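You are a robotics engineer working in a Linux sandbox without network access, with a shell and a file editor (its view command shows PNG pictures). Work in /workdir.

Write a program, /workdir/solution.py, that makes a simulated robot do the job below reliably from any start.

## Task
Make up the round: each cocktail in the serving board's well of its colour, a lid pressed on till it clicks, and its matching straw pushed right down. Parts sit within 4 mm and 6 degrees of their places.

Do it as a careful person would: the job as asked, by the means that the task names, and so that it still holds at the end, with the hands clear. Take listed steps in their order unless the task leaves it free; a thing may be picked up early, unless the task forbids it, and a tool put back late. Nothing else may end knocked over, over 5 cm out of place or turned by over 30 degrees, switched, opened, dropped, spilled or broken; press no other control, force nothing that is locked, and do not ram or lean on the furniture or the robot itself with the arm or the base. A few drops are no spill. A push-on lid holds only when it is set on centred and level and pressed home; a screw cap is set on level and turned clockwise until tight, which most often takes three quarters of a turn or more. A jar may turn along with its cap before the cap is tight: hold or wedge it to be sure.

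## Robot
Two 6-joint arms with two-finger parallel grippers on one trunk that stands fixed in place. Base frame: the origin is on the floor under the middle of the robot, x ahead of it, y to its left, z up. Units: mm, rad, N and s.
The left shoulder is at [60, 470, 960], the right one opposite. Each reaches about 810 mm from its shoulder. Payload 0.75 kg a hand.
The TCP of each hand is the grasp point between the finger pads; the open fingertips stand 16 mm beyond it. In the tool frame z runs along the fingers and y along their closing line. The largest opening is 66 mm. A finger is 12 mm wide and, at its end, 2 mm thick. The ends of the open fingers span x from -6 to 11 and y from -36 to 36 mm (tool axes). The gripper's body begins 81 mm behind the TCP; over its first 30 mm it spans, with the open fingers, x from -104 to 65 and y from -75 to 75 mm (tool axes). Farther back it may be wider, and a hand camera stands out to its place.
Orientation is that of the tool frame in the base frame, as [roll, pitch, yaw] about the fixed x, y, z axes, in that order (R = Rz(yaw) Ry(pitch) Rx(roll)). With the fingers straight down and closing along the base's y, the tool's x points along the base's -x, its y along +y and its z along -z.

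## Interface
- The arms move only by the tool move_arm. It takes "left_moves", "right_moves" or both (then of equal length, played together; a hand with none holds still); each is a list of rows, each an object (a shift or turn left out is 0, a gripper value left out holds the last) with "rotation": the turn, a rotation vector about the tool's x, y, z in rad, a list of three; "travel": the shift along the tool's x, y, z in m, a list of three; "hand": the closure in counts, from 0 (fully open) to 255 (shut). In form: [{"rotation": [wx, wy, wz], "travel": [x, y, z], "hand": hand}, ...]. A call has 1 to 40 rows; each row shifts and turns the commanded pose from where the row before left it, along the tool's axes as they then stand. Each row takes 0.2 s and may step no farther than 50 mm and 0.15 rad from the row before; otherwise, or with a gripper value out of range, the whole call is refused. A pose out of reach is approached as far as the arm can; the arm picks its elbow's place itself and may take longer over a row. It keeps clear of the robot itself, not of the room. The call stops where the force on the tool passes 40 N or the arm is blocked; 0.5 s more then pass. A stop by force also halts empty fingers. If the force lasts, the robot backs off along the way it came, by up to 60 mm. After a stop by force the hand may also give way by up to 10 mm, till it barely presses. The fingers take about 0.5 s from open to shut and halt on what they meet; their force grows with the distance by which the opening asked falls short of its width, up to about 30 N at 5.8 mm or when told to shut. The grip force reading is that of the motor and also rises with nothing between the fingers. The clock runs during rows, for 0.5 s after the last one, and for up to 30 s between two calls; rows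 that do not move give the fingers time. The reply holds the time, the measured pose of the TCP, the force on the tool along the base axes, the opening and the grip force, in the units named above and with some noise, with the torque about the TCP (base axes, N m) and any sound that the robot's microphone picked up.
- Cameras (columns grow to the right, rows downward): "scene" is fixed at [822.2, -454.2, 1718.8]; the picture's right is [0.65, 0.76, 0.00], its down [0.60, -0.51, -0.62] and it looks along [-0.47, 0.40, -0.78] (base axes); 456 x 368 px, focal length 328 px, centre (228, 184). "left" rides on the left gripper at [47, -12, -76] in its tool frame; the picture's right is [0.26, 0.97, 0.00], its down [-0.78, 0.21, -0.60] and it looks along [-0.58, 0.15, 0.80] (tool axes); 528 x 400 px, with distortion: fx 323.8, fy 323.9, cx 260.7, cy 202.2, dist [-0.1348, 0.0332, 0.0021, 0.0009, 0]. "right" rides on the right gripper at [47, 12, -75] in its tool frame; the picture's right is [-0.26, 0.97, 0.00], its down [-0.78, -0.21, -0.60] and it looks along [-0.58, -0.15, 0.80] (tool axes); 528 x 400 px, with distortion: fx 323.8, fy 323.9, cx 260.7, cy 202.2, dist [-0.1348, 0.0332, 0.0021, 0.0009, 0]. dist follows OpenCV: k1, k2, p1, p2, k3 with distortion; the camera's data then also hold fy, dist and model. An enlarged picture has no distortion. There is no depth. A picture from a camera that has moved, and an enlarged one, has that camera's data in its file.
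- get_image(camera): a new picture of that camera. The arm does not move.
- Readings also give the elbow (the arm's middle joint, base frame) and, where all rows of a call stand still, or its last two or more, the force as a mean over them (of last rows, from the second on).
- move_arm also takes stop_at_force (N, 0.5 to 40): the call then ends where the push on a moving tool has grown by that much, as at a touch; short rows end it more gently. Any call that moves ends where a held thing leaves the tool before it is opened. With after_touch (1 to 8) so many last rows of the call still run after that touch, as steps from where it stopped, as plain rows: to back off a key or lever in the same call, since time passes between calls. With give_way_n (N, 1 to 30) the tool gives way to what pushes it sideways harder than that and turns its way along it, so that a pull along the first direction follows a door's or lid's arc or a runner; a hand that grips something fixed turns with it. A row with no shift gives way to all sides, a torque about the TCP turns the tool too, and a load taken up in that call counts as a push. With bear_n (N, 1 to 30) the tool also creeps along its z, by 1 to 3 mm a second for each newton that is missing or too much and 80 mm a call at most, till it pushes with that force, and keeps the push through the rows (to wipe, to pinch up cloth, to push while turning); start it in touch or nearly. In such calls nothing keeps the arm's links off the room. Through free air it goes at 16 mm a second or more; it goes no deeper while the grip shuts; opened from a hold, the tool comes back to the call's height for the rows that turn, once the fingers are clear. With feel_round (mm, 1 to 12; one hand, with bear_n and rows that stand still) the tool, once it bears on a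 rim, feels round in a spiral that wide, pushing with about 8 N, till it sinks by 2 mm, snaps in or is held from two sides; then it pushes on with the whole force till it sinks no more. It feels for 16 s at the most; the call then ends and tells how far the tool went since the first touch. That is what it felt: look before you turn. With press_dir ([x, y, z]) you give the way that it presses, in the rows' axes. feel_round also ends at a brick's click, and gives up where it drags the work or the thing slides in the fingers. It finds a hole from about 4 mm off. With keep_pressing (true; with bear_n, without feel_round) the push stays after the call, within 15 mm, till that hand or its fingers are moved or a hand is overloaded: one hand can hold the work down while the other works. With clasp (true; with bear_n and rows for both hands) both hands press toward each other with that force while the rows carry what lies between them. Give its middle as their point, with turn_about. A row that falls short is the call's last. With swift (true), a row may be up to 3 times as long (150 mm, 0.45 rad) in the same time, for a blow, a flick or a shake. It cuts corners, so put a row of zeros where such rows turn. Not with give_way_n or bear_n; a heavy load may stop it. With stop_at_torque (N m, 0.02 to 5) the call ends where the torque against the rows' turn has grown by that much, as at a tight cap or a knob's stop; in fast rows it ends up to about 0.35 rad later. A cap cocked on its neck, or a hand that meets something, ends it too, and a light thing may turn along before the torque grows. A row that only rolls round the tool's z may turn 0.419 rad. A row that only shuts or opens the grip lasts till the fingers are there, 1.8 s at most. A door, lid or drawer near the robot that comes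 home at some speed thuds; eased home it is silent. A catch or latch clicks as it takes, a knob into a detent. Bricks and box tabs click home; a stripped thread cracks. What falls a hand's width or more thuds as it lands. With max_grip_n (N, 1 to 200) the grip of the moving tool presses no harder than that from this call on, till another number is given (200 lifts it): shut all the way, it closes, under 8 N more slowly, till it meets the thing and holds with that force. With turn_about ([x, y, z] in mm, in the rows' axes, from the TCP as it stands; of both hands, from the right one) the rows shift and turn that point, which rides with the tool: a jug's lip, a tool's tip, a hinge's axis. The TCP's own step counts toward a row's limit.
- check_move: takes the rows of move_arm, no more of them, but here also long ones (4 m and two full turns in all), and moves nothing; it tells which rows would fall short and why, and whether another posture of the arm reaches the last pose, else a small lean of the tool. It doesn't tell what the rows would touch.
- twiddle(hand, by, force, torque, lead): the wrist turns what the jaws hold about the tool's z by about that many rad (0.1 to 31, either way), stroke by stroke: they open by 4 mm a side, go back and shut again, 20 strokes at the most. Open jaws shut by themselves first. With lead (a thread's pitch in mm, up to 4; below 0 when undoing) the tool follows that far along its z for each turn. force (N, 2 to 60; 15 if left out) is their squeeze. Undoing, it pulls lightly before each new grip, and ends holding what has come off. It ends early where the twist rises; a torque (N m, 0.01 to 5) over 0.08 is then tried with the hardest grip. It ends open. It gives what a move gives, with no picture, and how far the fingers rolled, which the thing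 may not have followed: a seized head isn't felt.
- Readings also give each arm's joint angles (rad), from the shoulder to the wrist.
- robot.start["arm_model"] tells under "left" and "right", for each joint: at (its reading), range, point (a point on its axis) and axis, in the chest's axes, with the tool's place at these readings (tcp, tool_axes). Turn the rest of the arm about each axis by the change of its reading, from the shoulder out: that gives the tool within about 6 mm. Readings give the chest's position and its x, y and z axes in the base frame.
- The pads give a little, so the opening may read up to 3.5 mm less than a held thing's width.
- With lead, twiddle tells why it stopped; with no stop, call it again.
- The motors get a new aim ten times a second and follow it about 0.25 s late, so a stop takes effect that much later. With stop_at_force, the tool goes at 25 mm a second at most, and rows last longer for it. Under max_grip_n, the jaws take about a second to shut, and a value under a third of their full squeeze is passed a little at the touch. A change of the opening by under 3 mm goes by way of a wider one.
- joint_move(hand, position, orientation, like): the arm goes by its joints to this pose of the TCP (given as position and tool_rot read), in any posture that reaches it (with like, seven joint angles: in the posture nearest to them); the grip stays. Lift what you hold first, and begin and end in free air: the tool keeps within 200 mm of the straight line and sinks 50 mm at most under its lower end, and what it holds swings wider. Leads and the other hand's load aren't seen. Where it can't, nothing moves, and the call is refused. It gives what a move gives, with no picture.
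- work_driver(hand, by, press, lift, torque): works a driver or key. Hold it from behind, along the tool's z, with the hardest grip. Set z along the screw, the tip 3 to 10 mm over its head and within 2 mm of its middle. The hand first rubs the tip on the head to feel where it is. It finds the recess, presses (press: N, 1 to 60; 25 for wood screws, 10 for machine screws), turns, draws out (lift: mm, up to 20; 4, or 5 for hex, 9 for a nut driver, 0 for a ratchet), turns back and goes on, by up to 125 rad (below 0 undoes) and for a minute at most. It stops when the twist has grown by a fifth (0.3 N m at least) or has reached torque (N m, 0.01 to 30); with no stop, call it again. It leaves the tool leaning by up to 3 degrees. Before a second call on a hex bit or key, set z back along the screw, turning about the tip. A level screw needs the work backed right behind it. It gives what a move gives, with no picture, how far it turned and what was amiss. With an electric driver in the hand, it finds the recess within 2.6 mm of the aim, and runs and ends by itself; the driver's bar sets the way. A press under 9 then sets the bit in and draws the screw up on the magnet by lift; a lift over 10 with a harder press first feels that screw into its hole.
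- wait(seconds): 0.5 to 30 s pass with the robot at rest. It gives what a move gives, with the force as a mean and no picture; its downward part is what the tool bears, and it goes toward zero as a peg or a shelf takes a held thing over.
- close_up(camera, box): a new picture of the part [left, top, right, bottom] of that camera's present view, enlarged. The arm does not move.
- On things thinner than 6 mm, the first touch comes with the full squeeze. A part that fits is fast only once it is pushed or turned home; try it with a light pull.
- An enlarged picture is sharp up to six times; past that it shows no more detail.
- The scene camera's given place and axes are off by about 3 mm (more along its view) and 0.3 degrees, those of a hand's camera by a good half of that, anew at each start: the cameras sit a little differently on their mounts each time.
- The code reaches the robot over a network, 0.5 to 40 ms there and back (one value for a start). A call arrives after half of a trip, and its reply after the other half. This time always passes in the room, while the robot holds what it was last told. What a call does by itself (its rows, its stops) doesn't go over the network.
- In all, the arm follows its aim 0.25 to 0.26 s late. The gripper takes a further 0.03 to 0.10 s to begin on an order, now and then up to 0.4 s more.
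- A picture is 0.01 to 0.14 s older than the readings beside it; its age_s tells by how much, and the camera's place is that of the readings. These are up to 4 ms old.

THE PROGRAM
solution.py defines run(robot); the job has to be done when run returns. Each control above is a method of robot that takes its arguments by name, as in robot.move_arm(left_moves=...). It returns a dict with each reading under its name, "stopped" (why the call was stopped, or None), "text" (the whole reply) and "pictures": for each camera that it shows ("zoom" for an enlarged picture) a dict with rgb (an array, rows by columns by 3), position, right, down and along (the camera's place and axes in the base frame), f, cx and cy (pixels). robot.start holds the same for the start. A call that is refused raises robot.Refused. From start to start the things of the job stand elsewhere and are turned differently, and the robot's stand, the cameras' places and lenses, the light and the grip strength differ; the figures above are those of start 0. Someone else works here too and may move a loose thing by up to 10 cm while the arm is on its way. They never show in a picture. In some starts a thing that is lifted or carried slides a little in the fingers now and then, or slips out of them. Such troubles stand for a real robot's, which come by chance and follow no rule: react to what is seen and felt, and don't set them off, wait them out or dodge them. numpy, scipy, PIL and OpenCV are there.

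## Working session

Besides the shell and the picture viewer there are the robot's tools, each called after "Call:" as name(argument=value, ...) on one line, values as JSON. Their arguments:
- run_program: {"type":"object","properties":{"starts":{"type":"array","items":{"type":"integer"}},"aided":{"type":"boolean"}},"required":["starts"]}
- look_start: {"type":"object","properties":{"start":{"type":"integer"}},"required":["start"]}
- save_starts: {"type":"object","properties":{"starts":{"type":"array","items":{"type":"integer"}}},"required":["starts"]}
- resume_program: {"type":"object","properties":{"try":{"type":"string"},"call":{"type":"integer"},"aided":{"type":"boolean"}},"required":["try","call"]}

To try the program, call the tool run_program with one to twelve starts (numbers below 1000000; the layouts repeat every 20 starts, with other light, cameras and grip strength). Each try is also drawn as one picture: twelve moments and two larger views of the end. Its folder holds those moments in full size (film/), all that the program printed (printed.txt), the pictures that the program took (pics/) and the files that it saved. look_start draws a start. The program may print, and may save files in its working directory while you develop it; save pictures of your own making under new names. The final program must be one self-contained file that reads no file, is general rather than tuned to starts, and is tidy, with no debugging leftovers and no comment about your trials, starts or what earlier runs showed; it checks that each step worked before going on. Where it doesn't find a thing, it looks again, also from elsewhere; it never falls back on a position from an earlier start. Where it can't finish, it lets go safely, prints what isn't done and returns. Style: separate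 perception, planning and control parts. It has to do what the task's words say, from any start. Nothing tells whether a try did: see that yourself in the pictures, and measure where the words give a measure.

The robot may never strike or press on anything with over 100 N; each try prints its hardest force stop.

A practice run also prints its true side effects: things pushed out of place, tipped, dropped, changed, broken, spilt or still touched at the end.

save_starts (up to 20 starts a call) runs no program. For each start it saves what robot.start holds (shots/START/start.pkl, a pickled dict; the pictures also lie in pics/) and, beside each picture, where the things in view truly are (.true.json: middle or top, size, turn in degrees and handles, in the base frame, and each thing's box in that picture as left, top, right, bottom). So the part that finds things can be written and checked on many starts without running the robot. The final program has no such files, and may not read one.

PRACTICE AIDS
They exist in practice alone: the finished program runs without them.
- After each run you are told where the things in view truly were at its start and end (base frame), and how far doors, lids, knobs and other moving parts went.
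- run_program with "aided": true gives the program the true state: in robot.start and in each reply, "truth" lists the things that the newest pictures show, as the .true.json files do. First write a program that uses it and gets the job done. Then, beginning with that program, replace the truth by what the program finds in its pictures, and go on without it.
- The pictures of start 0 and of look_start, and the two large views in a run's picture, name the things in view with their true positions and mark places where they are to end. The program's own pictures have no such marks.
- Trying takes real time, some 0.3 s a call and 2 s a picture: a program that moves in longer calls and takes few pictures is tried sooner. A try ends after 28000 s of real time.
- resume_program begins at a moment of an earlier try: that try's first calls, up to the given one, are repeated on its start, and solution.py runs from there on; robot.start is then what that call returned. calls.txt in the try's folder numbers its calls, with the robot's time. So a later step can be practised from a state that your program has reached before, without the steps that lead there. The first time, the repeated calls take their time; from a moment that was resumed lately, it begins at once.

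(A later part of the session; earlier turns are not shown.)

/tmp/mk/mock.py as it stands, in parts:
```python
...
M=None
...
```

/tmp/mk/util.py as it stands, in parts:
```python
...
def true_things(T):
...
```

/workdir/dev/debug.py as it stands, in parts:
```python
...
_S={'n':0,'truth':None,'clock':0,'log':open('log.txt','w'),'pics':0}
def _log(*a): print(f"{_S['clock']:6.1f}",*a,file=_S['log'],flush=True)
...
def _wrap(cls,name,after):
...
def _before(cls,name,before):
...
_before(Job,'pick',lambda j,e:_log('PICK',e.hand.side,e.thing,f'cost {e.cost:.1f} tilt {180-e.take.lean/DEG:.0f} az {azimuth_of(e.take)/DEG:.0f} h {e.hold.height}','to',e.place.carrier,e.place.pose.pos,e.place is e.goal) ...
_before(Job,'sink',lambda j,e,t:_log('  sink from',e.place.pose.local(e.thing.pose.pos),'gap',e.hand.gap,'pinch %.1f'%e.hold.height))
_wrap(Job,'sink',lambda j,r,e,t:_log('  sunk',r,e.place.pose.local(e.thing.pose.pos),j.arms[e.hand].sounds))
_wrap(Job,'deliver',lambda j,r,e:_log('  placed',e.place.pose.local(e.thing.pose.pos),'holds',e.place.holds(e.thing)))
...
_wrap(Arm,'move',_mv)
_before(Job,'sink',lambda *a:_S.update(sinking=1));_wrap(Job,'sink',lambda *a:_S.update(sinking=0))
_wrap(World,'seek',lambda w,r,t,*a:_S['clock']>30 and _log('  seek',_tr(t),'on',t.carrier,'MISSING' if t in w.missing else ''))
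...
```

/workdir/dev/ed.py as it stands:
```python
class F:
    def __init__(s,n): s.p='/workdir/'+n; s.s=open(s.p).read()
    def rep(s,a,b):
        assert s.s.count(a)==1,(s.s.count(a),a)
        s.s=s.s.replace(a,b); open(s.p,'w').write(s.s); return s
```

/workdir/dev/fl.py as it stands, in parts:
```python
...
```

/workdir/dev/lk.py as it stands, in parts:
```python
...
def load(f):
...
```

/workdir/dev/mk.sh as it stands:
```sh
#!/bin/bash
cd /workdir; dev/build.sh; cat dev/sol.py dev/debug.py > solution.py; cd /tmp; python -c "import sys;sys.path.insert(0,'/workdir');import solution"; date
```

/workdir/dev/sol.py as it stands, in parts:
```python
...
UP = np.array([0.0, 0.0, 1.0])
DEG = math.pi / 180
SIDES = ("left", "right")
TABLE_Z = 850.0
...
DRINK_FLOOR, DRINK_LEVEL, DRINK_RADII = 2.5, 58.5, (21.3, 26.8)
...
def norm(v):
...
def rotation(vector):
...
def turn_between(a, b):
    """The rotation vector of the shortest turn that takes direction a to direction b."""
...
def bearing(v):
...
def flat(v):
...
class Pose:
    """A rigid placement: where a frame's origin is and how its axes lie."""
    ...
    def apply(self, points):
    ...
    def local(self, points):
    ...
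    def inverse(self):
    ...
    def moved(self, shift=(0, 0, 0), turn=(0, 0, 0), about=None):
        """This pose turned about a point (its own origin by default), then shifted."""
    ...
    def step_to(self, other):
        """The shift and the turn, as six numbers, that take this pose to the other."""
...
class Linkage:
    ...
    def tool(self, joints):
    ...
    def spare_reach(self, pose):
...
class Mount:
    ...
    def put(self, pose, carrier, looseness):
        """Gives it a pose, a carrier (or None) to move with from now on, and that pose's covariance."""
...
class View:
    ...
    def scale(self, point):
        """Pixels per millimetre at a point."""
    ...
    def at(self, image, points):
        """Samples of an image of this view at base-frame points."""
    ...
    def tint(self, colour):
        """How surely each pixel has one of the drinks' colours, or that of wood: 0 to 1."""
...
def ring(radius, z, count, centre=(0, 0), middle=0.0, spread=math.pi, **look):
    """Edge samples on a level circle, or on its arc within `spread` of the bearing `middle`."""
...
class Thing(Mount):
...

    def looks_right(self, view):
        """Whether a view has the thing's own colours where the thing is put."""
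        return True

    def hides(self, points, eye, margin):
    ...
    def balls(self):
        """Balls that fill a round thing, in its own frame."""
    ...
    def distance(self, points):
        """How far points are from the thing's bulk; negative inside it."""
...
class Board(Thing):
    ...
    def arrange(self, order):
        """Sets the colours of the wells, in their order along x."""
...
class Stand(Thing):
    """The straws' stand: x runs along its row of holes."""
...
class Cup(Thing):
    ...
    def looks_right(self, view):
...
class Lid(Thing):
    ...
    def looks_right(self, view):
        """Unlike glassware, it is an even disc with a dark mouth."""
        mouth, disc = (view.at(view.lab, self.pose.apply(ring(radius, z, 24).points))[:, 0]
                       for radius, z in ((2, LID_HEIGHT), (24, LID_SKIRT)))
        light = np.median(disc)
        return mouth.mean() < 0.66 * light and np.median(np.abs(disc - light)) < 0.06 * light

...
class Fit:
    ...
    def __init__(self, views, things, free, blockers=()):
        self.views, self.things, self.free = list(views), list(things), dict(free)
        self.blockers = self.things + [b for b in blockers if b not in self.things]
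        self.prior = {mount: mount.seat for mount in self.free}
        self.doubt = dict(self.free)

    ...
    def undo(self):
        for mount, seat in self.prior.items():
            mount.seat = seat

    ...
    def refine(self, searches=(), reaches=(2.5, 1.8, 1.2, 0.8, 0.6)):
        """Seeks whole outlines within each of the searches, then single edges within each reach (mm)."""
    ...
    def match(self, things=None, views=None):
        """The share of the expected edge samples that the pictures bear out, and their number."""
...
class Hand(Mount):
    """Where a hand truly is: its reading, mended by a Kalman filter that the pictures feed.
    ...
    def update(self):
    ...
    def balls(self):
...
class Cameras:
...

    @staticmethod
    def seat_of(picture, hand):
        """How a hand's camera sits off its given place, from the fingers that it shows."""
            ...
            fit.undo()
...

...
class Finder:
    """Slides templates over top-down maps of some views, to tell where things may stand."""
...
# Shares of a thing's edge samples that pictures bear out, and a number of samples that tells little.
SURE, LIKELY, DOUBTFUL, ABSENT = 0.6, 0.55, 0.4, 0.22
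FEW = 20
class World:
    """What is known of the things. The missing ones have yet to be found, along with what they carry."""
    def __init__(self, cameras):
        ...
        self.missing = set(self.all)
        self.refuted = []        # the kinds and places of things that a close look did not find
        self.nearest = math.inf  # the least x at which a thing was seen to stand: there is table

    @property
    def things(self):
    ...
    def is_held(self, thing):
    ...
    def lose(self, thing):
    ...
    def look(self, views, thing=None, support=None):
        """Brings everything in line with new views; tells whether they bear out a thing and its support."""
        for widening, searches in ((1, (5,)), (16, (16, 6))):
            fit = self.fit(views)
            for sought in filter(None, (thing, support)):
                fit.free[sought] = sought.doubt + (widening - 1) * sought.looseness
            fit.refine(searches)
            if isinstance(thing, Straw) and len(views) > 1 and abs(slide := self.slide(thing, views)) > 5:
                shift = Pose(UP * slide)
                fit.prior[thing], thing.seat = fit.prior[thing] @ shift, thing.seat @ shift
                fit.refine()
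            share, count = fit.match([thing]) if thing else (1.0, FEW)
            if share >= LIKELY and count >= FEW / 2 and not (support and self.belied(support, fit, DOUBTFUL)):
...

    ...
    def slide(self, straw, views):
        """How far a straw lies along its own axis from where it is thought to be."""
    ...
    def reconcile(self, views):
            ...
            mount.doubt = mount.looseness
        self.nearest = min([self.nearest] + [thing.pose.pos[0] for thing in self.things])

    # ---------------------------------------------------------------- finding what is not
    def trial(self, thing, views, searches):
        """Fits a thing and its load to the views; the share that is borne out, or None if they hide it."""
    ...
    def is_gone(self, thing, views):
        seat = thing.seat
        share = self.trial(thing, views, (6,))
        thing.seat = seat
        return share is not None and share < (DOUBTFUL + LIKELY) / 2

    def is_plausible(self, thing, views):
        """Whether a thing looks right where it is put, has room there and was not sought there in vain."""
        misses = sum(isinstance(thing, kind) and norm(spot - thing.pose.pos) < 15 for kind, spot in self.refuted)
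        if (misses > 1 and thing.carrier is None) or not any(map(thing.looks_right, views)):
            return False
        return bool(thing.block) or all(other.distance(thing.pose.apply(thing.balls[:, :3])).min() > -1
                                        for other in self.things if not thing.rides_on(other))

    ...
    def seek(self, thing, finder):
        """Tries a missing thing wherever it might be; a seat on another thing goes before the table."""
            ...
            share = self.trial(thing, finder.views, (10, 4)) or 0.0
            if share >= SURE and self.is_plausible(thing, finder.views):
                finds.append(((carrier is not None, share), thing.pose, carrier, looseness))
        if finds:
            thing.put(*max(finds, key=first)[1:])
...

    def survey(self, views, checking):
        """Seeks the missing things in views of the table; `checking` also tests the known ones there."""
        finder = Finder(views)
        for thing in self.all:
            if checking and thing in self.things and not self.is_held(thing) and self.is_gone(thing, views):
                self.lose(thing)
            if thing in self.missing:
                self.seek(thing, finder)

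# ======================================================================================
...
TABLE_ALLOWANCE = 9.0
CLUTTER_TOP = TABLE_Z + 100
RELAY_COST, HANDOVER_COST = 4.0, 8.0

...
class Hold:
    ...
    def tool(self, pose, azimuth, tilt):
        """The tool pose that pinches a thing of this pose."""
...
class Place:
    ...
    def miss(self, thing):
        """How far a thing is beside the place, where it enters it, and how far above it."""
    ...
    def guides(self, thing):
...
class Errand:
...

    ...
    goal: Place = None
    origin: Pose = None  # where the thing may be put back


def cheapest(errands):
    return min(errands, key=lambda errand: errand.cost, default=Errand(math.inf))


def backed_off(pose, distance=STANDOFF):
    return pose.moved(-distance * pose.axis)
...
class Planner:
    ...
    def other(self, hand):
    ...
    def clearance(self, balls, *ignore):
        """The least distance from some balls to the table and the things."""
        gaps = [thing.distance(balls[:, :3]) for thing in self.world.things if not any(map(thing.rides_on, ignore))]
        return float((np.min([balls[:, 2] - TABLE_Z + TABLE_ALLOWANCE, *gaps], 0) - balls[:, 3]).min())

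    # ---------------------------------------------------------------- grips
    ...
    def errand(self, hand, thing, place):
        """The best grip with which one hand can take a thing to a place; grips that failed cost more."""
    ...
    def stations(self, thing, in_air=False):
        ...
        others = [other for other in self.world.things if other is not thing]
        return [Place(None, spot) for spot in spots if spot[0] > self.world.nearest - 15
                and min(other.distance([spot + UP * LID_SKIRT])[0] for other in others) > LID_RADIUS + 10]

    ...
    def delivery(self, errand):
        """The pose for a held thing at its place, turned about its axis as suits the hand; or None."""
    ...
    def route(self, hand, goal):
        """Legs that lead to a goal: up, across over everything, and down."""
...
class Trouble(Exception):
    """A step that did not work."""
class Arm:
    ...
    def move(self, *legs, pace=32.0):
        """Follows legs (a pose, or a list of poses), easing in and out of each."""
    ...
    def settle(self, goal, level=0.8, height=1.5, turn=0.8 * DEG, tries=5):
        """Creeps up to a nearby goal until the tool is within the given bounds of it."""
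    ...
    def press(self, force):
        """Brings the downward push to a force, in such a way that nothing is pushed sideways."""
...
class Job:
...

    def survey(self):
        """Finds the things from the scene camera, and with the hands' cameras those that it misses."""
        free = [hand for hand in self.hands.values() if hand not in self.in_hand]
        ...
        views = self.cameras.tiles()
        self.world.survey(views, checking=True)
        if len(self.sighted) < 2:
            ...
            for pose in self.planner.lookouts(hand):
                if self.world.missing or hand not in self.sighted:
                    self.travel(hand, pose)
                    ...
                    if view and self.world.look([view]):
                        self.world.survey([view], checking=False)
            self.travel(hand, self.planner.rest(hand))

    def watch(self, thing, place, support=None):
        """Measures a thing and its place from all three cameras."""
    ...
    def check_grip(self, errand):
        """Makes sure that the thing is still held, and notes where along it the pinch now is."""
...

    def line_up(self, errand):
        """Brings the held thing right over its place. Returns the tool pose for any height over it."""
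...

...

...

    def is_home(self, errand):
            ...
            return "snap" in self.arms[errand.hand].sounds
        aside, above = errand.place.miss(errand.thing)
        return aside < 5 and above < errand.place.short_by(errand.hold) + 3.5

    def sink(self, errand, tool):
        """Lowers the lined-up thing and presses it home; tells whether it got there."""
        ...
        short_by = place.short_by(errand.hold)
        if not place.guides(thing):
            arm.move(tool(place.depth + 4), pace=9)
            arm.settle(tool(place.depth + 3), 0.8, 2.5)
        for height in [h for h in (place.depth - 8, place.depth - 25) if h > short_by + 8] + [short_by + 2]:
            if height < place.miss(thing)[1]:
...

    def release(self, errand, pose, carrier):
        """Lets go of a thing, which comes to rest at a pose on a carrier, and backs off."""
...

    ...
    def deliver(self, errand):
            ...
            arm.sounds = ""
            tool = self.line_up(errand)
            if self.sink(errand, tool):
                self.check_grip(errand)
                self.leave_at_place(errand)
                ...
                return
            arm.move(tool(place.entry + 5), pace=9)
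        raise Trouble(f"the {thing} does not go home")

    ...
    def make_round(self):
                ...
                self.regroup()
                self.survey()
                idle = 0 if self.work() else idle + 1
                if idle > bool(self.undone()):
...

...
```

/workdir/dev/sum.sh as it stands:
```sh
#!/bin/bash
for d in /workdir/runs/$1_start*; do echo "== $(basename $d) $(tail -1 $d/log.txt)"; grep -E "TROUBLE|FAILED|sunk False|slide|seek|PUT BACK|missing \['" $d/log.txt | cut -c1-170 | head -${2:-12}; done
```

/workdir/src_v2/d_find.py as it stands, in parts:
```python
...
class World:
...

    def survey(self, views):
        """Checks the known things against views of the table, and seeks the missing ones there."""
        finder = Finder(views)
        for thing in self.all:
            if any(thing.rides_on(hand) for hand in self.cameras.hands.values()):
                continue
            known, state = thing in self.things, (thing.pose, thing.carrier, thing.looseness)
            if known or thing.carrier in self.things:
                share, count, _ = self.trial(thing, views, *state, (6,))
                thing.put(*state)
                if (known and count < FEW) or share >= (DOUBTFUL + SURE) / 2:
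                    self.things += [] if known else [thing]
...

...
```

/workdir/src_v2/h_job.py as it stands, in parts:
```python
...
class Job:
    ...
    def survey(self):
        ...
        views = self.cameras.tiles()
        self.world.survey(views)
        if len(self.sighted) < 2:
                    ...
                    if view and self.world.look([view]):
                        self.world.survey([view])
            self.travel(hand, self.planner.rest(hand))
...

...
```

```bash
cd /workdir/dev; cat > /tmp/a.py <<'E'
import json,glob,numpy as np,cv2,collections
res=collections.defaultdict(list)
for k in range(20):
    T={}
    for f in glob.glob(f'/workdir/shots/{k}/pics/*.true.json'):
        for t in json.load(open(f))['things']: T[t['name'],tuple(t['centre'])]=t
    job=[t for t in T.values() if any(w in t['name'] for w in('cocktail ','straw','lid','board')) or t['name'].endswith('cocktail')]
    job=[t for t in job if 'shaker' not in t['name']]
    P=np.array([t['centre'][:2] for t in job],np.float32)
    lo,hi=P.min(0),P.max(0)
    P2=np.vstack([P,P*[0,1]]).astype(np.float32)
    hull=cv2.convexHull(P2)
    for t in T.values():
        if t in job: continue
        c=np.array(t['centre'][:2]);r=max(t['size'][:2])/2
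        d=-cv2.pointPolygonTest(hull,tuple(map(float,c)),True)-r
        box=np.linalg.norm(np.maximum([c[0]-hi[0],max(c[1]-hi[1],lo[1]-c[1])],0))-r
        res[t['name'],t['foot_top_z'][1]-850].append((round(d),round(box)))
for k,v in res.items(): print(k,len(v),sorted(x[0] for x in v)[:8],sorted(x[1] for x in v)[:8])
E
python /tmp/a.py; cat mock.py | head -80; cat bgmock.sh
```

```text
"""kinematic mock: tests the planning logic with the truth; no vision, no sag"""
import sys,glob,time
from util import *
import sol
def raw(k):
    T={}
    for f in glob.glob(f'/workdir/shots/{k}/pics/*.true.json'):
        d=json.load(open(f))
        for t in (d if isinstance(d,list) else d.get('things',[])):
            if 'centre' in t: T[(t['name'],tuple(t['centre']))]=t
    return list(T.values())
class Clutter(Thing):
    def __init__(s,t):
        super().__init__(Pose(np.array(t['centre'])-[0,0,t['size'][2]/2],rotation([0,0,t['yaw']*DEG])));s.name=t['name']
        if abs(t['size'][0]-t['size'][1])<4: s.cones=(((t['size'][0]/2,)*2,(0,t['size'][2])),)
        else: s.block=tuple(t['size'])
    def __str__(s): return s.name
class Dummy: pass
class Mock:
    class Refused(Exception): pass
    def __init__(s,k,verbose=False):
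        s.start=pickle.load(open(f'/workdir/shots/{k}/start.pkl','rb'));s.R=raw(k);s.v=verbose
        s.pose={x:rd(s.start,x) for x in SIDES};s.gap={x:66. for x in SIDES};s.clock=0;s.job=None;s.worst={};s.calls=0
        s.clutter=[Clutter(t) for t in s.R if 'size' in t and not any(w in t['name'] for w in('board','stand','cocktail','straw','cup lid'))]
        s.heard=''
    def note(s,key,val,w=''):
        if val<s.worst.get(key,(99,))[0]: s.worst[key]=(val,f'{s.clock:.0f}{w}')
    def check(s,x):
        J=s.job;h=J.hands[x];o=J.hands['left' if x=='right' else 'right']
        B=h.arm_balls(s.pose[x],s.gap[x]);O=o.arm_balls(s.pose[o.side],s.gap[o.side])
        s.note('arms',(cdist(B[:,:3],O[:,:3])-B[:,3:]-O[:,3]).min())
        s.note('reach',h.linkage.spare_reach(s.pose[x]));s.note('wrist',h.linkage.joints(s.pose[x])[4]/DEG)
        held=[t for t in J.world.things if t.carrier is h]
        for t in J.world.things+s.clutter:
            if t.carrier in (h,o) or t is s.target.get(x): continue
            d=t.distance(B[:,:3])-B[:,3];s.note('hand:'+('clutter' if t in s.clutter else 'thing'),d.min(),f'{t}#{d.argmin()}')
            for c in held:
                if not isinstance(t,(Board,Stand)) and norm((t.pose.pos-(s.pose[x]@c.seat).pos)[:2])>6:
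                    b=placed_balls(c.balls,s.pose[x]@c.seat);s.note('held:'+type(c).__name__,(t.distance(b[:,:3])-b[:,3]).min())
    target={}
    def move_arm(s,left_moves=None,right_moves=None,**o):
        s.calls+=1
        for x,rows in(('left',left_moves),('right',right_moves)):
            for r in rows or []:
                assert norm(r['travel'])<=.0501 and norm(r['rotation'])<=.1501
                s.pose[x]=s.pose[x]@Pose(np.array(r['travel'])*1000,rotation(r['rotation']));s.clock+=.2
                g=66*(1-r['hand']/255);t=s.target.get(x)
                s.gap[x]=max(g,{Cup:52.2,Lid:17.3,Straw:6.5}[type(t)]) if t else g
                s.check(x)
        s.clock+=.5
        r={'stopped':None,'text':'','clock':s.clock}
        if s.heard: r['heard']=s.heard;s.heard=''
        for x in SIDES:
            r[x+'_position']=s.pose[x].pos;r[x+'_tool_rot']=Rotation.from_matrix(s.pose[x].rot).as_euler('xyz');r[x+'_finger_gap']=s.gap[x];r[x+'_ft_force']=[0,0,0]
        return r
Arm.SAG=np.zeros(6);Arm.PLAY=np.zeros(6);Arm.GIVE=np.zeros(6)
Cameras.take=lambda s,n:Dummy();Cameras.enlarge=lambda s,*a:Dummy();Cameras.seat_of=staticmethod(lambda p,h:Pose((0,0,0)))
World.moved_neighbours=lambda *a:[];World.look=lambda *a,**k:True;World.sight_hand=lambda *a:True;World.reconcile=lambda w,v:setattr(w,'nearest',min(t.pose.pos[0] for t in w.things))
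M=None
def survey(w,views,**k):
    if w.things: return
    lids=iter(w.lids)
    T=true_things(M.R)
    for t in sorted(T,key=lambda t:isinstance(t,Straw)):
        m={Board:lambda:w.board,Stand:lambda:w.stand,Cup:lambda:w.cups[t.colour],Lid:lambda:next(lids),Straw:lambda:w.straws[t.colour]}[type(t)]()
        m.put(t.pose,w.stand if isinstance(t,Straw) else None,STANDING);w.missing.discard(m)
    w.board.arrange(('teal','yellow','red','purple'))
World.survey=survey
_press=Arm.press
def press(a,f,**o):
    J=M.job
    for t in J.world.things:
        if t.carrier is a.hand and f>1:
            p=M.place;d=p.miss(t)[1]
            if d>.1 and d<8: M.pose[a.side]=M.pose[a.side].moved(-UP*d);M.heard='snap' if isinstance(t,Lid) and p.carrier else ''
    return _press(a,f,**o)
Arm.press=press
_sink=Job.sink
def sink(j,e,*a,**k): M.place=e.place;return _sink(j,e,*a,**k)
Job.sink=sink
#!/bin/bash
rm -rf /tmp/mk; mkdir /tmp/mk; cp /workdir/dev/{sol,util,mock}.py /tmp/mk; sed -i "s#/workdir/dev#/tmp/mk#" /tmp/mk/util.py; cd /tmp/mk; nice python mock.py $@ > /tmp/mock.txt 2>&1Traceback (most recent call last):
  File "/tmp/a.py", line 15, in <module>
    c=np.array(t['centre'][:2]);r=max(t['size'][:2])/2
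                                      ~^^^^^^^^
KeyError: 'size'
```

```bash
cd /workdir/dev; sed -i "s/        if t in job: continue/        if t in job or 'size' not in t: continue/" /tmp/a.py; python /tmp/a.py; sed -n 80,200p mock.py
```

```text
('jigger', 88.0) 12 [61, 64, 70, 76, 77, 81, 86, 91] [48, 59, 62, 74, 76, 80, 83, 89]
('plastic cup', 74.0) 21 [14, 29, 38, 40, 46, 46, 53, 54] [9, 12, 18, 21, 33, 39, 40, 41]
('coaster', 6.0) 4 [89, 97, 162, 271] [34, 56, 58, 164]
('shaker lid', 178.0) 1 [138] [127]
Job.sink=sink
_pick=Job.pick
def pick(j,e):
    M.target[e.hand.side]=e.thing;M.log.append(f"{e.hand.side[0].upper()}{(e.thing.colour or '')[:1]}{type(e.thing).__name__[0]}{'' if e.place is e.goal else '*'}{e.cost:.0f}")
    if M.v:print(f'{M.clock:.0f} PICK',e.hand.side,e.thing,e.thing.pose.pos,f'cost {e.cost:.1f} tilt {180-e.take.lean/DEG:.0f} az {azimuth_of(e.take)/DEG:.0f} h {e.hold.height}',e.place.pose.pos)
    return _pick(j,e)
Job.pick=pick
_route=Planner.route
def route(p,h,g,*a,**k):
    r=_route(p,h,g,*a,**k)
    if M.v:print('   route',h.side,h.pose.pos,*[x.pos if isinstance(x,Pose) else x[len(x)//2].pos for x in r])
    return r
Planner.route=route
_ti=Trouble.__init__
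def _tinit(s,*a): Exception.__init__(s,*a);M.log.append('TROUBLE:'+a[0])
Trouble.__init__=_tinit
def one(k,v=False):
    global M
    M=Mock(k,v);M.log=[];M.target={};t=time.time()
    M.job=J=Job(M)
    try:J.make_round()
    except Trouble as e:print('  raised',e)
    print(k,' '.join(M.log),J.undone(),f'{M.clock:.0f}s {M.calls}c cpu{time.time()-t:.0f}','|',' '.join(f'{a} {b[0]:.0f}@{b[1]}' for a,b in sorted(M.worst.items())),flush=True)
if __name__=='__main__':
    ks=[int(a) for a in sys.argv[1:] if a!='v']
    for k in ks or range(20): one(k,'v' in sys.argv)
```

```bash
cd /workdir; python - <<'E'
import re,glob,collections,numpy as np
d=collections.defaultdict(list)
for f in glob.glob('runs/01[67]_*/log.txt'):
    L=open(f).read().split('\n')
    for l in L:
        m=re.search(r'look f\d+ ok (\w+ )?(cup|lid|straw) \[.*?\] ln\S+ (T\[.*?\]/\d+ )?m(\S+)( (\w+ )?(board|cup|lid))?',l)
        if m:
            p=[tuple(map(float,x.split('/'))) for x in m.group(4).split(',')]
            s=sum(a*b for a,b in p)/sum(b for a,b in p)
            d[m.group(2),len(p),bool(m.group(5))].append(s)
for k,v in sorted(d.items()): print(k,len(v),np.round(np.percentile(v,[0,1,5,25,50]),2))
E
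cp -r src src_v3
```

```text
('cup', 1, False) 174 [0.56 0.6  0.81 0.89 0.93]
('cup', 3, False) 97 [0.77 0.8  0.85 0.88 0.9 ]
('cup', 3, True) 162 [0.64 0.68 0.81 0.88 0.92]
('lid', 1, False) 180 [0.71 0.73 0.78 0.85 0.89]
('lid', 3, False) 109 [0.75 0.78 0.83 0.87 0.91]
('lid', 3, True) 158 [0.71 0.73 0.76 0.8  0.82]
('straw', 1, False) 191 [0.61 0.7  0.8  0.93 1.  ]
('straw', 3, False) 95 [0.79 0.81 0.84 0.9  0.95]
('straw', 3, True) 150 [0.74 0.76 0.79 0.92 0.96]
```

```bash
cd /workdir/dev; cat > /tmp/e.py <<'E'
from ed import F
v=F('src/b_vision.py')
v.rep('''    def looks_right(self, view):
        """Whether a view has the thing's own colours where the thing is put."""
        return True
''','''    def likeness(self, view):
        """How well a view has the thing's own colours where the thing is put: 0 to 1."""
        return 1.0
''')
v.rep('''    def looks_right(self, view):
        return view.at(view.tint(self.colour), self.pose.apply(ring(16, DRINK_LEVEL, 12).points)).mean() > 0.15
''','''    def likeness(self, view):
        return view.at(view.tint(self.colour), self.pose.apply(ring(16, DRINK_LEVEL, 12).points)).mean()
''')
v.rep('''    def looks_right(self, view):
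        """Unlike''','''    def likeness(self, view):
        """Unlike''')
v.rep("return mouth.mean() < 0.66 * light and np.median(np.abs(disc - light)) < 0.06 * light","return float(mouth.mean() < 0.66 * light and np.median(np.abs(disc - light)) < 0.06 * light)")
v.rep('''    def looks_right(self, view):
        return view.at(view.tint(self.colour), self.pose.apply(np.linspace(50, 135, 18)[:, None] * UP)).mean() > 0.15
''','''    def likeness(self, view):
        return view.at(view.tint(self.colour), self.pose.apply(np.linspace(42, 137, 20)[:, None] * UP)).mean()
''')
v.rep('''        self.prior = {mount: mount.seat for mount in self.free}
''','''        self.start = {mount: mount.seat for mount in self.free}
        self.prior = dict(self.start)
''')
v.rep("for mount, seat in self.prior.items():","for mount, seat in self.start.items():")
d=F('src/d_find.py')
d.rep("SURE, LIKELY, DOUBTFUL, ABSENT = 0.6, 0.55, 0.4, 0.22","CLEAR, SURE, LIKELY, DOUBTFUL, ABSENT = 0.75, 0.6, 0.55, 0.4, 0.22")
d.rep('''        self.refuted = []        # the kinds and places of things that a close look did not find
        self.nearest = math.inf  # the least x at which a thing was seen to stand: there is table
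''','''        self.refuted = []  # the kinds and places of things that a close look did not find
        self.low, self.high = np.full(3, np.inf), np.full(3, -np.inf)  # corners of the area where things stood
''')
d.rep('''        for widening, searches in ((1, (5,)), (16, (16, 6))):
            fit = self.fit(views)
            for sought in filter(None, (thing, support)):
                fit.free[sought] = sought.doubt + (widening - 1) * sought.looseness
            fit.refine(searches)
            if isinstance(thing, Straw) and len(views) > 1 and abs(slide := self.slide(thing, views)) > 5:
                shift = Pose(UP * slide)
                fit.prior[thing], thing.seat = fit.prior[thing] @ shift, thing.seat @ shift
                fit.refine()
''','''        for widening, searches in ((0, (5,)), (15, (16, 6))):
            fit = self.fit(views)
            for sought in filter(None, (thing, support)):
                fit.free[sought] = sought.doubt + (widening + self.is_held(sought)) * sought.looseness
            fit.refine(searches)
            if thing and self.is_held(thing) and fit.match([thing])[0] < CLEAR:
                self.try_seats(thing, fit, [thing.seat.moved(turn=[0, turn * DEG, 0]) @ Pose(-UP * drop)
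                                            for turn in range(-36, 37, 6) for drop in (0, 8)])
            if isinstance(thing, Straw) and len(views) > 1 and abs(slide := self.slide(thing, views)) > 5:
                self.try_seats(thing, fit, [thing.seat @ Pose(UP * slide)])
'''.replace("thing.seat.moved(turn=[0, turn * DEG, 0]) @","thing.seat.moved(turn=[0, turn * DEG, 0], about=(0, 0, 0)) @"))
d.rep('''    @staticmethod
    def belied(''','''    def try_seats(self, thing, fit, seats):
        """Lets a fit go on from one of the seats that a thing may have slipped to, if that suits better."""
        stay = thing.seat
        options = [(fit.match([thing])[0] + 0.03, stay)]
        for seat in seats:
            thing.seat = seat
            options.append((self.trial(thing, fit.views, (6,)) or 0.0, thing.seat))
        thing.seat = max(options, key=first)[1]
        if thing.seat is not stay:
            fit.prior[thing] = thing.seat
            fit.refine()

    @staticmethod
    def belied(''')
d.rep('''        self.nearest = min([self.nearest] + [thing.pose.pos[0] for thing in self.things])
''','')
d.rep('''        seat = thing.seat
        share = self.trial(thing, views, (6,))
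''','''        """Whether those of the views that show a thing's place large enough do not have it there."""
        seat = thing.seat
        share = self.trial(thing, [view for view in views if view.scale(thing.middle) > 0.65], (6,))
''')
d.rep('''    def is_plausible(self, thing, views):
        """Whether a thing looks right where it is put, has room there and was not sought there in vain."""
        misses = sum(isinstance(thing, kind) and norm(spot - thing.pose.pos) < 15 for kind, spot in self.refuted)
        if (misses > 1 and thing.carrier is None) or not any(map(thing.looks_right, views)):
            return False
        return bool(thing.block) or all(other.distance(thing.pose.apply(thing.balls[:, :3])).min() > -1
''','''    def is_plausible(self, thing):
        """Whether a thing has room where it is put, and was not sought there in vain."""
        misses = sum(isinstance(thing, kind) and norm(spot - thing.pose.pos) < 15 for kind, spot in self.refuted)
        if misses > 1 and thing.carrier is None:
            return False
        return bool(thing.block) or all(other.distance(thing.pose.apply(thing.balls[:, :3])).min() > 1.5
''')
d.rep('''            if share >= SURE and self.is_plausible(thing, finder.views):
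                finds.append(((carrier is not None, share), thing.pose, carrier, looseness))
''','''            likeness = max(map(thing.likeness, finder.views))
            if share >= SURE and likeness > 0.15 and self.is_plausible(thing):
                finds.append(((carrier is not None, share + likeness), thing.pose, carrier, looseness))
''')
d.rep('''    def survey(self, views, checking):
        """Seeks the missing things in views of the table; `checking` also tests the known ones there."""
        finder = Finder(views)
        for thing in self.all:
            if checking and thing in self.things and not self.is_held(thing) and self.is_gone(thing, views):
                self.lose(thing)
            if thing in self.missing:
                self.seek(thing, finder)
''','''    def survey(self, views):
        """Tests the known things in views of the table, and seeks the missing ones there."""
        finder = Finder(views)
        for thing in itertools.filterfalse(self.is_held, self.all):
            if thing in self.things and self.is_gone(thing, views):
                self.lose(thing)
            if thing in self.missing:
                self.seek(thing, finder)
            if thing in self.things:
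                self.low, self.high = np.minimum(self.low, thing.pose.pos), np.maximum(self.high, thing.pose.pos)
''')
p=F('src/f_plan.py')
p.rep('''CLUTTER_TOP = TABLE_Z + 100
''','''# Other things may reach this high among those of the job, and higher from some way outside their area.
CLUTTER_TOP = TABLE_Z + 100
OUTSKIRTS, OUTSKIRTS_TOP = 100.0, TABLE_Z + 185
''')
p.rep('''        """The least distance from some balls to the table and the things."""
        gaps = [thing.distance(balls[:, :3]) for thing in self.world.things if not any(map(thing.rides_on, ignore))]
        return float((np.min([balls[:, 2] - TABLE_Z + TABLE_ALLOWANCE, *gaps], 0) - balls[:, 3]).min())
''','''        """The least distance from some balls to the table, the things and the outskirts of their area."""
        (x, y, z, radii), low, high = balls.T, self.world.low, self.world.high
        outside = np.max([x - high[0], y - high[1], low[1] - y], 0)
        gaps = [z - TABLE_Z + TABLE_ALLOWANCE, np.maximum(OUTSKIRTS - outside, z - OUTSKIRTS_TOP)]
        gaps += [thing.distance(balls[:, :3]) for thing in self.world.things if not any(map(thing.rides_on, ignore))]
        return float((np.min(gaps, 0) - radii).min())
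''')
p.rep("spot[0] > self.world.nearest - 15","spot[0] > self.world.low[0] - 15")
p.rep('''    origin: Pose = None  # where the thing may be put back
''','''    origin: Pose = None  # where the thing may be put back

    def tool_over(self, height):
        """The tool pose that has the held thing in line with its place, at a height over it."""
        thing, place = self.thing.pose, self.place.pose
        axes = rotation(turn_between(thing.axis, place.axis)) @ thing.rot
        return Pose(place.apply(UP * height), axes) @ self.thing.seat.inverse()
''')
j=F('src/h_job.py')
j.rep('''    def survey(self):
        """Finds the things from the scene camera, and with the hands' cameras those that it misses."""''','''    def survey(self, thorough):
        """Finds the things from the scene camera; the hands' cameras help if it misses any, or to be thorough."""''')
j.rep("self.world.survey(views, checking=True)","self.world.survey(views)")
j.rep("if self.world.missing or hand not in self.sighted:","if thorough or self.world.missing or hand not in self.sighted:")
j.rep("self.world.survey([view], checking=False)","self.world.survey([view])")
j.rep("                self.survey()\n","                self.survey(thorough=idle > 0)\n")
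a=j.s.index("    def line_up(");b=j.s.index("    def release(")
j.rep(j.s[a:b],'''    def carry(self, errand):
        """Takes the held thing to high over its place, upright."""
        hand, thing, place = errand.hand, errand.thing, errand.place
        pose = self.planner.delivery(errand)
        if pose is None:
            raise Trouble(f"the {self.arms[hand]} cannot bring the {thing} to its place")
        over = Pose(place.pose.apply(UP * (place.entry + 5)), pose.rot) @ thing.seat.inverse()
        self.arms[hand].move(*self.planner.route(hand, over)[:-1], pace=22)

    def line_up(self, errand):
        """Brings the held thing right over its place, however it has shifted between the fingers."""
        thing, place, arm = errand.thing, errand.place, self.arms[errand.hand]
        self.carry(errand)
        for _ in range(6):
            self.check_grip(errand)
            self.watch(thing, place, place.carrier)
            aside, above = place.miss(thing)
            askew = norm(thing.pose.axis - place.pose.axis)
            if place.in_air or (aside < 3 and above < place.entry + 8 and askew < 2 * DEG):
                return
            if askew > 6 * DEG:
                self.check_grip(errand)
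                self.carry(errand)
            else:
                heights = np.clip(above, place.entry, place.entry + 20), place.entry + 3
                arm.move(*map(errand.tool_over, heights), pace=14)
                arm.settle(errand.tool_over(place.entry + 2), 1.5, 3.0, 1.2 * DEG)
        raise Trouble(f"the {thing} could not be lined up")

    def enter(self, errand):
        """Feeds the lined-up thing into its place in short steps; tells whether it went in."""
        hand, thing, place = errand.hand, errand.thing, errand.place
        held_up = 0.0
        for _ in range(16):
            aside, above = place.miss(thing)
            if above < max(place.depth - 4, 4) or held_up > 7:
                break
            height = place.depth + 3.5 if aside > 1.2 and 0 < above - place.depth < 5 else above - 3
            shift = (place.pose.apply(UP * height) - thing.pose.pos) * [0.6, 0.6, 1]
            turn = 0.3 * turn_between(thing.pose.axis, place.pose.axis)
            self.arms[hand].move(hand.pose.moved(shift, turn, thing.pose.pos), pace=3)
            held_up = max(held_up + place.miss(thing)[1] - height, 0)
        if place.depth < 10:
            return place.miss(thing)[1] < place.depth + 4
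        self.watch(thing, place, place.carrier)
        return place.guides(thing)

    def is_home(self, errand):
        if isinstance(errand.place.carrier, Cup):
            return "snap" in self.arms[errand.hand].sounds
        aside, above = errand.place.miss(errand.thing)
        return aside < 5 and above < errand.place.short_by(errand.hold) + 3.5

    def sink(self, errand):
        """Lowers a thing that has entered its place and presses it home; tells whether it got there."""
        thing, place, arm = errand.thing, errand.place, self.arms[errand.hand]
        self.check_grip(errand)
        short_by = place.short_by(errand.hold)
        for height in (place.depth - 25, short_by + 2):
            if short_by + 2 <= height < place.miss(thing)[1] - 2:
                arm.move(errand.tool_over(height), pace=9)
                if place.miss(thing)[1] > height + 6:
                    return False
        if short_by:
            return True
        click = isinstance(place.carrier, Cup)
        for force in (2.0, 4.0, 6.0, 9.0) + (13.0, 18.0) * click:
            aside = flat(errand.tool_over(0).pos - errand.hand.pose.pos)
            if click and norm(aside) > 1.2 and not self.is_home(errand):
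                arm.move(errand.hand.pose.moved(0.8 * aside))
            arm.press(force)
            if self.is_home(errand) and (click or place.miss(thing)[1] < 1.2) and (force > 2 or not place.carrier):
                break
        home = self.is_home(errand)
        arm.press(0.0)
        return home

    def withdraw(self, errand):
        """Lifts a held thing straight up if it is in or at its place."""
        aside, above = errand.place.miss(errand.thing)
        if aside < 30 and above < errand.place.entry:
            self.arms[errand.hand].move(errand.hand.pose.moved(UP * (errand.place.entry + 8 - above)), pace=9)

''')
j.rep('''            tool = self.line_up(errand)
            if self.sink(errand, tool):
''','''            if not place.guides(thing):
                self.line_up(errand)
            if (place.guides(thing) or self.enter(errand)) and self.sink(errand):
''')
j.rep("            arm.move(tool(place.entry + 5), pace=9)\n","            self.withdraw(errand)\n")
j.rep('''                aside, above = errand.place.miss(errand.thing)
                if aside < 15 and above < errand.place.entry:
                    arm.move(hand.pose.moved(UP * (errand.place.entry + 5 - above)), pace=9)
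''','''                self.withdraw(errand)
''')
g=F('dev/debug.py')
g.rep("""_before(Job,'sink',lambda j,e,t:_log('  sink from'""","""_before(Job,'enter',lambda j,e:_log('  enter from'""")
g.rep("""_wrap(Job,'sink',lambda j,r,e,t:_log(""","""_wrap(Job,'enter',lambda j,r,e:_log('  entered',r,e.place.pose.local(e.thing.pose.pos)))
_ts=World.try_seats
def _try(w,t,f,seats):
    a=t.seat;m=f.match([t])[0];_ts(w,t,f,seats);_log('  try_seats',len(seats),t,'%.2f -> %.2f'%(m,f.match([t])[0]),(a.inverse()@t.seat).pos,a.step_to(t.seat)[3:]/DEG)
World.try_seats=_try
_wrap(Job,'sink',lambda j,r,e:_log(""")
g.rep("""_before(Job,'sink',lambda *a:_S.update(sinking=1));""","""_before(Job,'enter',lambda *a:_S.update(sinking=1));_wrap(Job,'enter',lambda j,r,e:_S.update(sinking=r));""")
E
python /tmp/e.py && ./mk.sh; sed -i 's/sunk False/sunk False|entered False|try_seats/' sum.sh
sed -i "s/^World.reconcile=.*//; s/World.reconcile=lambda w,v:setattr(w,'nearest',min(t.pose.pos\[0\] for t in w.things))/World.reconcile=lambda w,v:None/" mock.py
python - <<'E'
from ed import F
m=F('dev/mock.py')
m.rep("    w.board.arrange(('teal','yellow','red','purple'))","    w.board.arrange(('teal','yellow','red','purple'))\n    P=np.array([t.pose.pos for t in w.things]);w.low,w.high=P.min(0),P.max(0)")
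E
grep -n "looks_right\|is_plausible\|survey(" *.py | grep -v "^sol.py\|debug"; timeout 500 python mock.py 1 18
```

```text
fl.py:14:    k=int(run.split('start')[1]);W,V=tiles(run,k);W.survey(V,True);F=Finder(V)
fl.py:20:            if W.is_plausible(t,F):
fl.py:22:                if W.is_plausible(t,F): sc.append((round(s,2),int(norm(t.pose.pos-st[0].pos))))
fl2.py:23:            elif s>.5 and W.is_plausible(t,F): FA.append((s,*dark(t,V)))
lk.py:16:    W.survey(V,False);print(W.missing)
mock.py:60:def survey(w,views,**k):
sv.py:16:    W.survey([v],checking=True);print(k,report(W,T),W.board.order[0],f'{time.time()-t0:.0f}s')
t.py:6:    W.survey([v]);print(C.bracket.middle-C.bracket.pivot,rotation_vector(C.bracket.pose.rot)/DEG)
1 RtC3 RyC0 RrC0 RpC0 RL6 LL5 LL3 LrS12 LyS2 LtS5 ['the purple cocktail has no lid pressed on', 'the purple straw is not pushed down'] 314s 160c cpu23 | arms 48@74 hand:clutter 48@68plastic cup#30 hand:thing 6@146red cup#4 held:Cup 22@55 held:Lid 18@195 held:Straw 26@280 reach 11@224 wrist 12@220
18 RtC1 RyC0 RrC0 RpC0 LL4 LL2 LL2 LL2 ['the purple straw is not pushed down', 'the red straw is not pushed down', 'the yellow straw is not pushed down', 'the teal straw is not pushed down'] 357s 154c cpu22 | arms 63@221 hand:clutter 61@63plastic cup#0 hand:thing 6@189purple cup#4 held:Cup 22@95 held:Lid 18@260 reach 24@69 wrist 28@145Traceback (most recent call last):
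  File "/tmp/e.py", line 1, in <module>
    from ed import F
ModuleNotFoundError: No module named 'ed'
```

```bash
cd /workdir/dev; export PYTHONPATH=/workdir/dev; python /tmp/e.py && ./mk.sh; sed -i 's/W.survey(V,True)/W.survey(V)/; s/W.survey(V,False)/W.survey(V)/; s/,checking=True//' fl.py lk.py sv.py; timeout 500 python mock.py 1 18
```

```text
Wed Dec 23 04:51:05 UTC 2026Traceback (most recent call last):
  File "<string>", line 1, in <module>
    import sys;sys.path.insert(0,'/workdir');import solution
                                             ^^^^^^^^^^^^^^^
  File "/workdir/solution.py", line 11, in <module>
    import cv2
ModuleNotFoundError: No module named 'cv2'
Traceback (most recent call last):
  File "/workdir/dev/mock.py", line 3, in <module>
    from util import *
  File "/workdir/dev/util.py", line 2, in <module>
    from sol import *
  File "/workdir/dev/sol.py", line 11, in <module>
    import cv2
ModuleNotFoundError: No module named 'cv2'
```

```bash
cd /workdir/dev; ./mk.sh; timeout 500 python mock.py 1 18
```

```text
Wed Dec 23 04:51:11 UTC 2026
1 RtC3 RyC0 RrC0 RpC0 RL6 LL*6 RL2 LL5 LL3 LpS*15 RpS6 LyS2 LtS0 LrS10 [] 456s 256c cpu52 | arms 9@303 hand:clutter 48@71plastic cup#30 hand:thing 3@286yellow straw#34 held:Cup 22@56 held:Lid 18@268 held:Straw 26@290 reach 9@425 wrist 16@315
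18 RtC1 RyC0 RrC0 RpC0 LL4 LL2 LL2 LL2 ['the purple straw is not pushed down', 'the red straw is not pushed down', 'the yellow straw is not pushed down', 'the teal straw is not pushed down'] 380s 187c cpu20 | hand:clutter 61@61plastic cup#0 hand:thing 6@200purple cup#4 held:Cup 22@97 held:Lid 18@274 reach -0@5 wrist 28@150
```

```bash
cd /workdir/dev; timeout 100 python mock.py 18 v | head -8; python - <<'E'
from util import *
import pickle
for k in range(20):
    s=pickle.load(open(f'/workdir/shots/{k}/start.pkl','rb'));print(k,s['left_position'],s['right_position'],[round(Hand(s,x).linkage.spare_reach(Hand(s,x).pose)) for x in SIDES])
E
```

```text
   route right [ 285.4  -41.4 1119.9] [ 277.9  -55.5 1119.9] [ 267.4 -245.4 1109.9] [ 256.8 -435.3 1100. ]
   route left [ 284.4  211.2 1201.4] [ 284.4  211.2 1201.4] [ 269.9  329.1 1148. ] [ 257.   435.3 1100. ]
   route left [ 257.   435.3 1100. ] [ 257.   435.3 1100. ] [ 269.8  454.6 1105.6] [ 280.  470. 1110.]
   route left [ 280.  470. 1110.] [ 280.  470. 1110.] [ 275.8  357.7 1110. ] [ 272.1  257.9 1110. ]
   route left [ 272.1  257.9 1110. ] [ 272.1  257.9 1110. ] [ 261.1  160.  1110. ] [ 250.2   62.1 1110. ]
   route left [ 250.2   62.1 1110. ] [ 250.2   62.1 1110. ] [ 338.6  216.9 1110. ] [ 427.   371.6 1110. ]
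   route left [ 427.   371.6 1110. ] [ 427.   371.6 1110. ] [ 342.   403.4 1105. ] [ 257.   435.3 1100. ]
   route right [ 256.8 -435.3 1100. ] [ 256.8 -435.3 1100. ] [ 269.6 -454.6 1105.6] [ 279.8 -470.  1110. ]
0 [348.7, 272.1, 1067.9] [283.7, -53.0, 1065.9] [138, 40]
1 [306.9, 176.1, 1067.4] [273.8, -90.9, 1067.0] [112, 71]
2 [269.2, 370.1, 1172.6] [395.4, -469.9, 1035.4] [132, 170]
3 [388.2, 378.8, 1115.4] [286.2, -36.6, 1066.0] [112, 26]
4 [284.9, 210.0, 1133.4] [281.4, -61.5, 1066.1] [97, 46]
5 [261.0, 125.7, 1102.0] [355.1, -681.4, 1057.5] [79, 132]
6 [350.6, 227.9, 1068.0] [282.0, -60.5, 1067.1] [116, 46]
7 [290.2, 203.0, 1140.5] [285.9, -37.7, 1066.6] [86, 27]
8 [339.9, 243.3, 1095.1] [288.0, -21.1, 1065.6] [112, 14]
9 [337.2, 247.6, 1101.4] [280.4, -67.8, 1066.7] [111, 52]
10 [395.0, 305.4, 1067.7] [284.9, -47.0, 1091.4] [120, 21]
11 [311.6, 168.0, 1102.1] [271.7, -98.3, 1103.2] [83, 55]
12 [353.3, 222.2, 1067.9] [370.8, -658.0, 1057.3] [111, 132]
13 [301.2, 185.8, 1132.7] [281.2, -65.3, 1067.0] [77, 49]
14 [270.4, 103.0, 1067.4] [316.2, -157.6, 1067.1] [81, 96]
15 [283.1, 211.8, 1143.8] [284.0, -50.6, 1066.3] [91, 38]
16 [299.8, 291.8, 1165.0] [395.4, -469.3, 1035.4] [101, 170]
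17 [313.4, 163.4, 1066.9] [319.5, -150.4, 1067.9] [101, 90]
18 [284.0, 211.7, 1146.4] [285.8, -40.4, 1066.3] [89, 29]
19 [268.0, 110.0, 1096.6] [319.8, -148.9, 1067.1] [69, 89]
```

```bash
cd /workdir/dev; python - <<'E'
from ed import F
p=F('src/f_plan.py')
p.rep('''        outside = np.max([x - high[0], y - high[1], low[1] - y], 0)
        gaps = [z - TABLE_Z + TABLE_ALLOWANCE, np.maximum(OUTSKIRTS - outside, z - OUTSKIRTS_TOP)]
''','''        inside = np.min([high[0] - x, high[1] - y, y - low[1]], 0)
        gaps = [z - TABLE_Z + TABLE_ALLOWANCE, np.max([inside + OUTSKIRTS, z - OUTSKIRTS_TOP, low[0] - x - 40], 0)]
''')
m=F('dev/mock.py')
m.rep("    T=true_things(M.R)\n","    T=true_things(M.R)\n    if not any(isinstance(t,Stand) for t in T):\n        S=np.array([t.pose.pos for t in T if isinstance(t,Straw)]);d=S[np.linalg.norm(S-S[0],axis=1).argmax()]-S[0]\n        T.append(Stand(Pose([*S.mean(0)[:2],850],rotation(UP*bearing(d)))))\n")
E
./mk.sh; ./bgmock.sh 1 18 4 7 12 & sleep 240; cat /tmp/mock.txt
```

```text
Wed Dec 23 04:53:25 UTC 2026
1 RtC3 RyC0 RrC0 RpC0 RL6 LL*6 RL2 LL5 LL3 LpS*15 RpS6 LyS2 LtS0 LrS10 [] 456s 255c cpu68 | arms 9@309 hand:clutter 48@73plastic cup#30 hand:thing 3@293yellow straw#34 held:Cup 22@58 held:Lid 18@274 held:Straw 26@296 reach 9@427 wrist 16@318
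18 RtC1 RyC0 RrC0 RpC0 LL4 LL2 LL2 LL2 LpS*11 RpS6 LrS3 LyS0 LtS0 [] 429s 238c cpu59 | arms 20@277 hand:clutter 61@23plastic cup#0 hand:thing 6@163purple cup#4 held:Cup 22@60 held:Lid 18@243 held:Straw 21@264 reach 24@30 wrist 12@288
4 RtC*4 LtC0 RyC1 RrC0 RpC0 LL*6 RL2 LL5 LL3 LL2 LrS*15 RrS6 LpS*15 RpS6 LyS1 LtS0 [] 490s 276c cpu64 | arms 9@380 hand:clutter 54@100plastic cup#30 hand:thing 3@365yellow straw#35 held:Cup 22@84 held:Lid 19@268 held:Straw 25@366 reach 16@88 wrist 15@391
7 RtC3 RyC0 RrC0 RpC0 LL5 LL2 LL2 LL3 LpS7 LrS4 LyS0 LtS0 [] 404s 226c cpu36 | arms 46@81 hand:clutter 80@75plastic cup#36 hand:thing 4@296teal straw#35 held:Cup 22@59 held:Lid 19@187 held:Straw 20@263 reach 15@31 wrist 24@289
```

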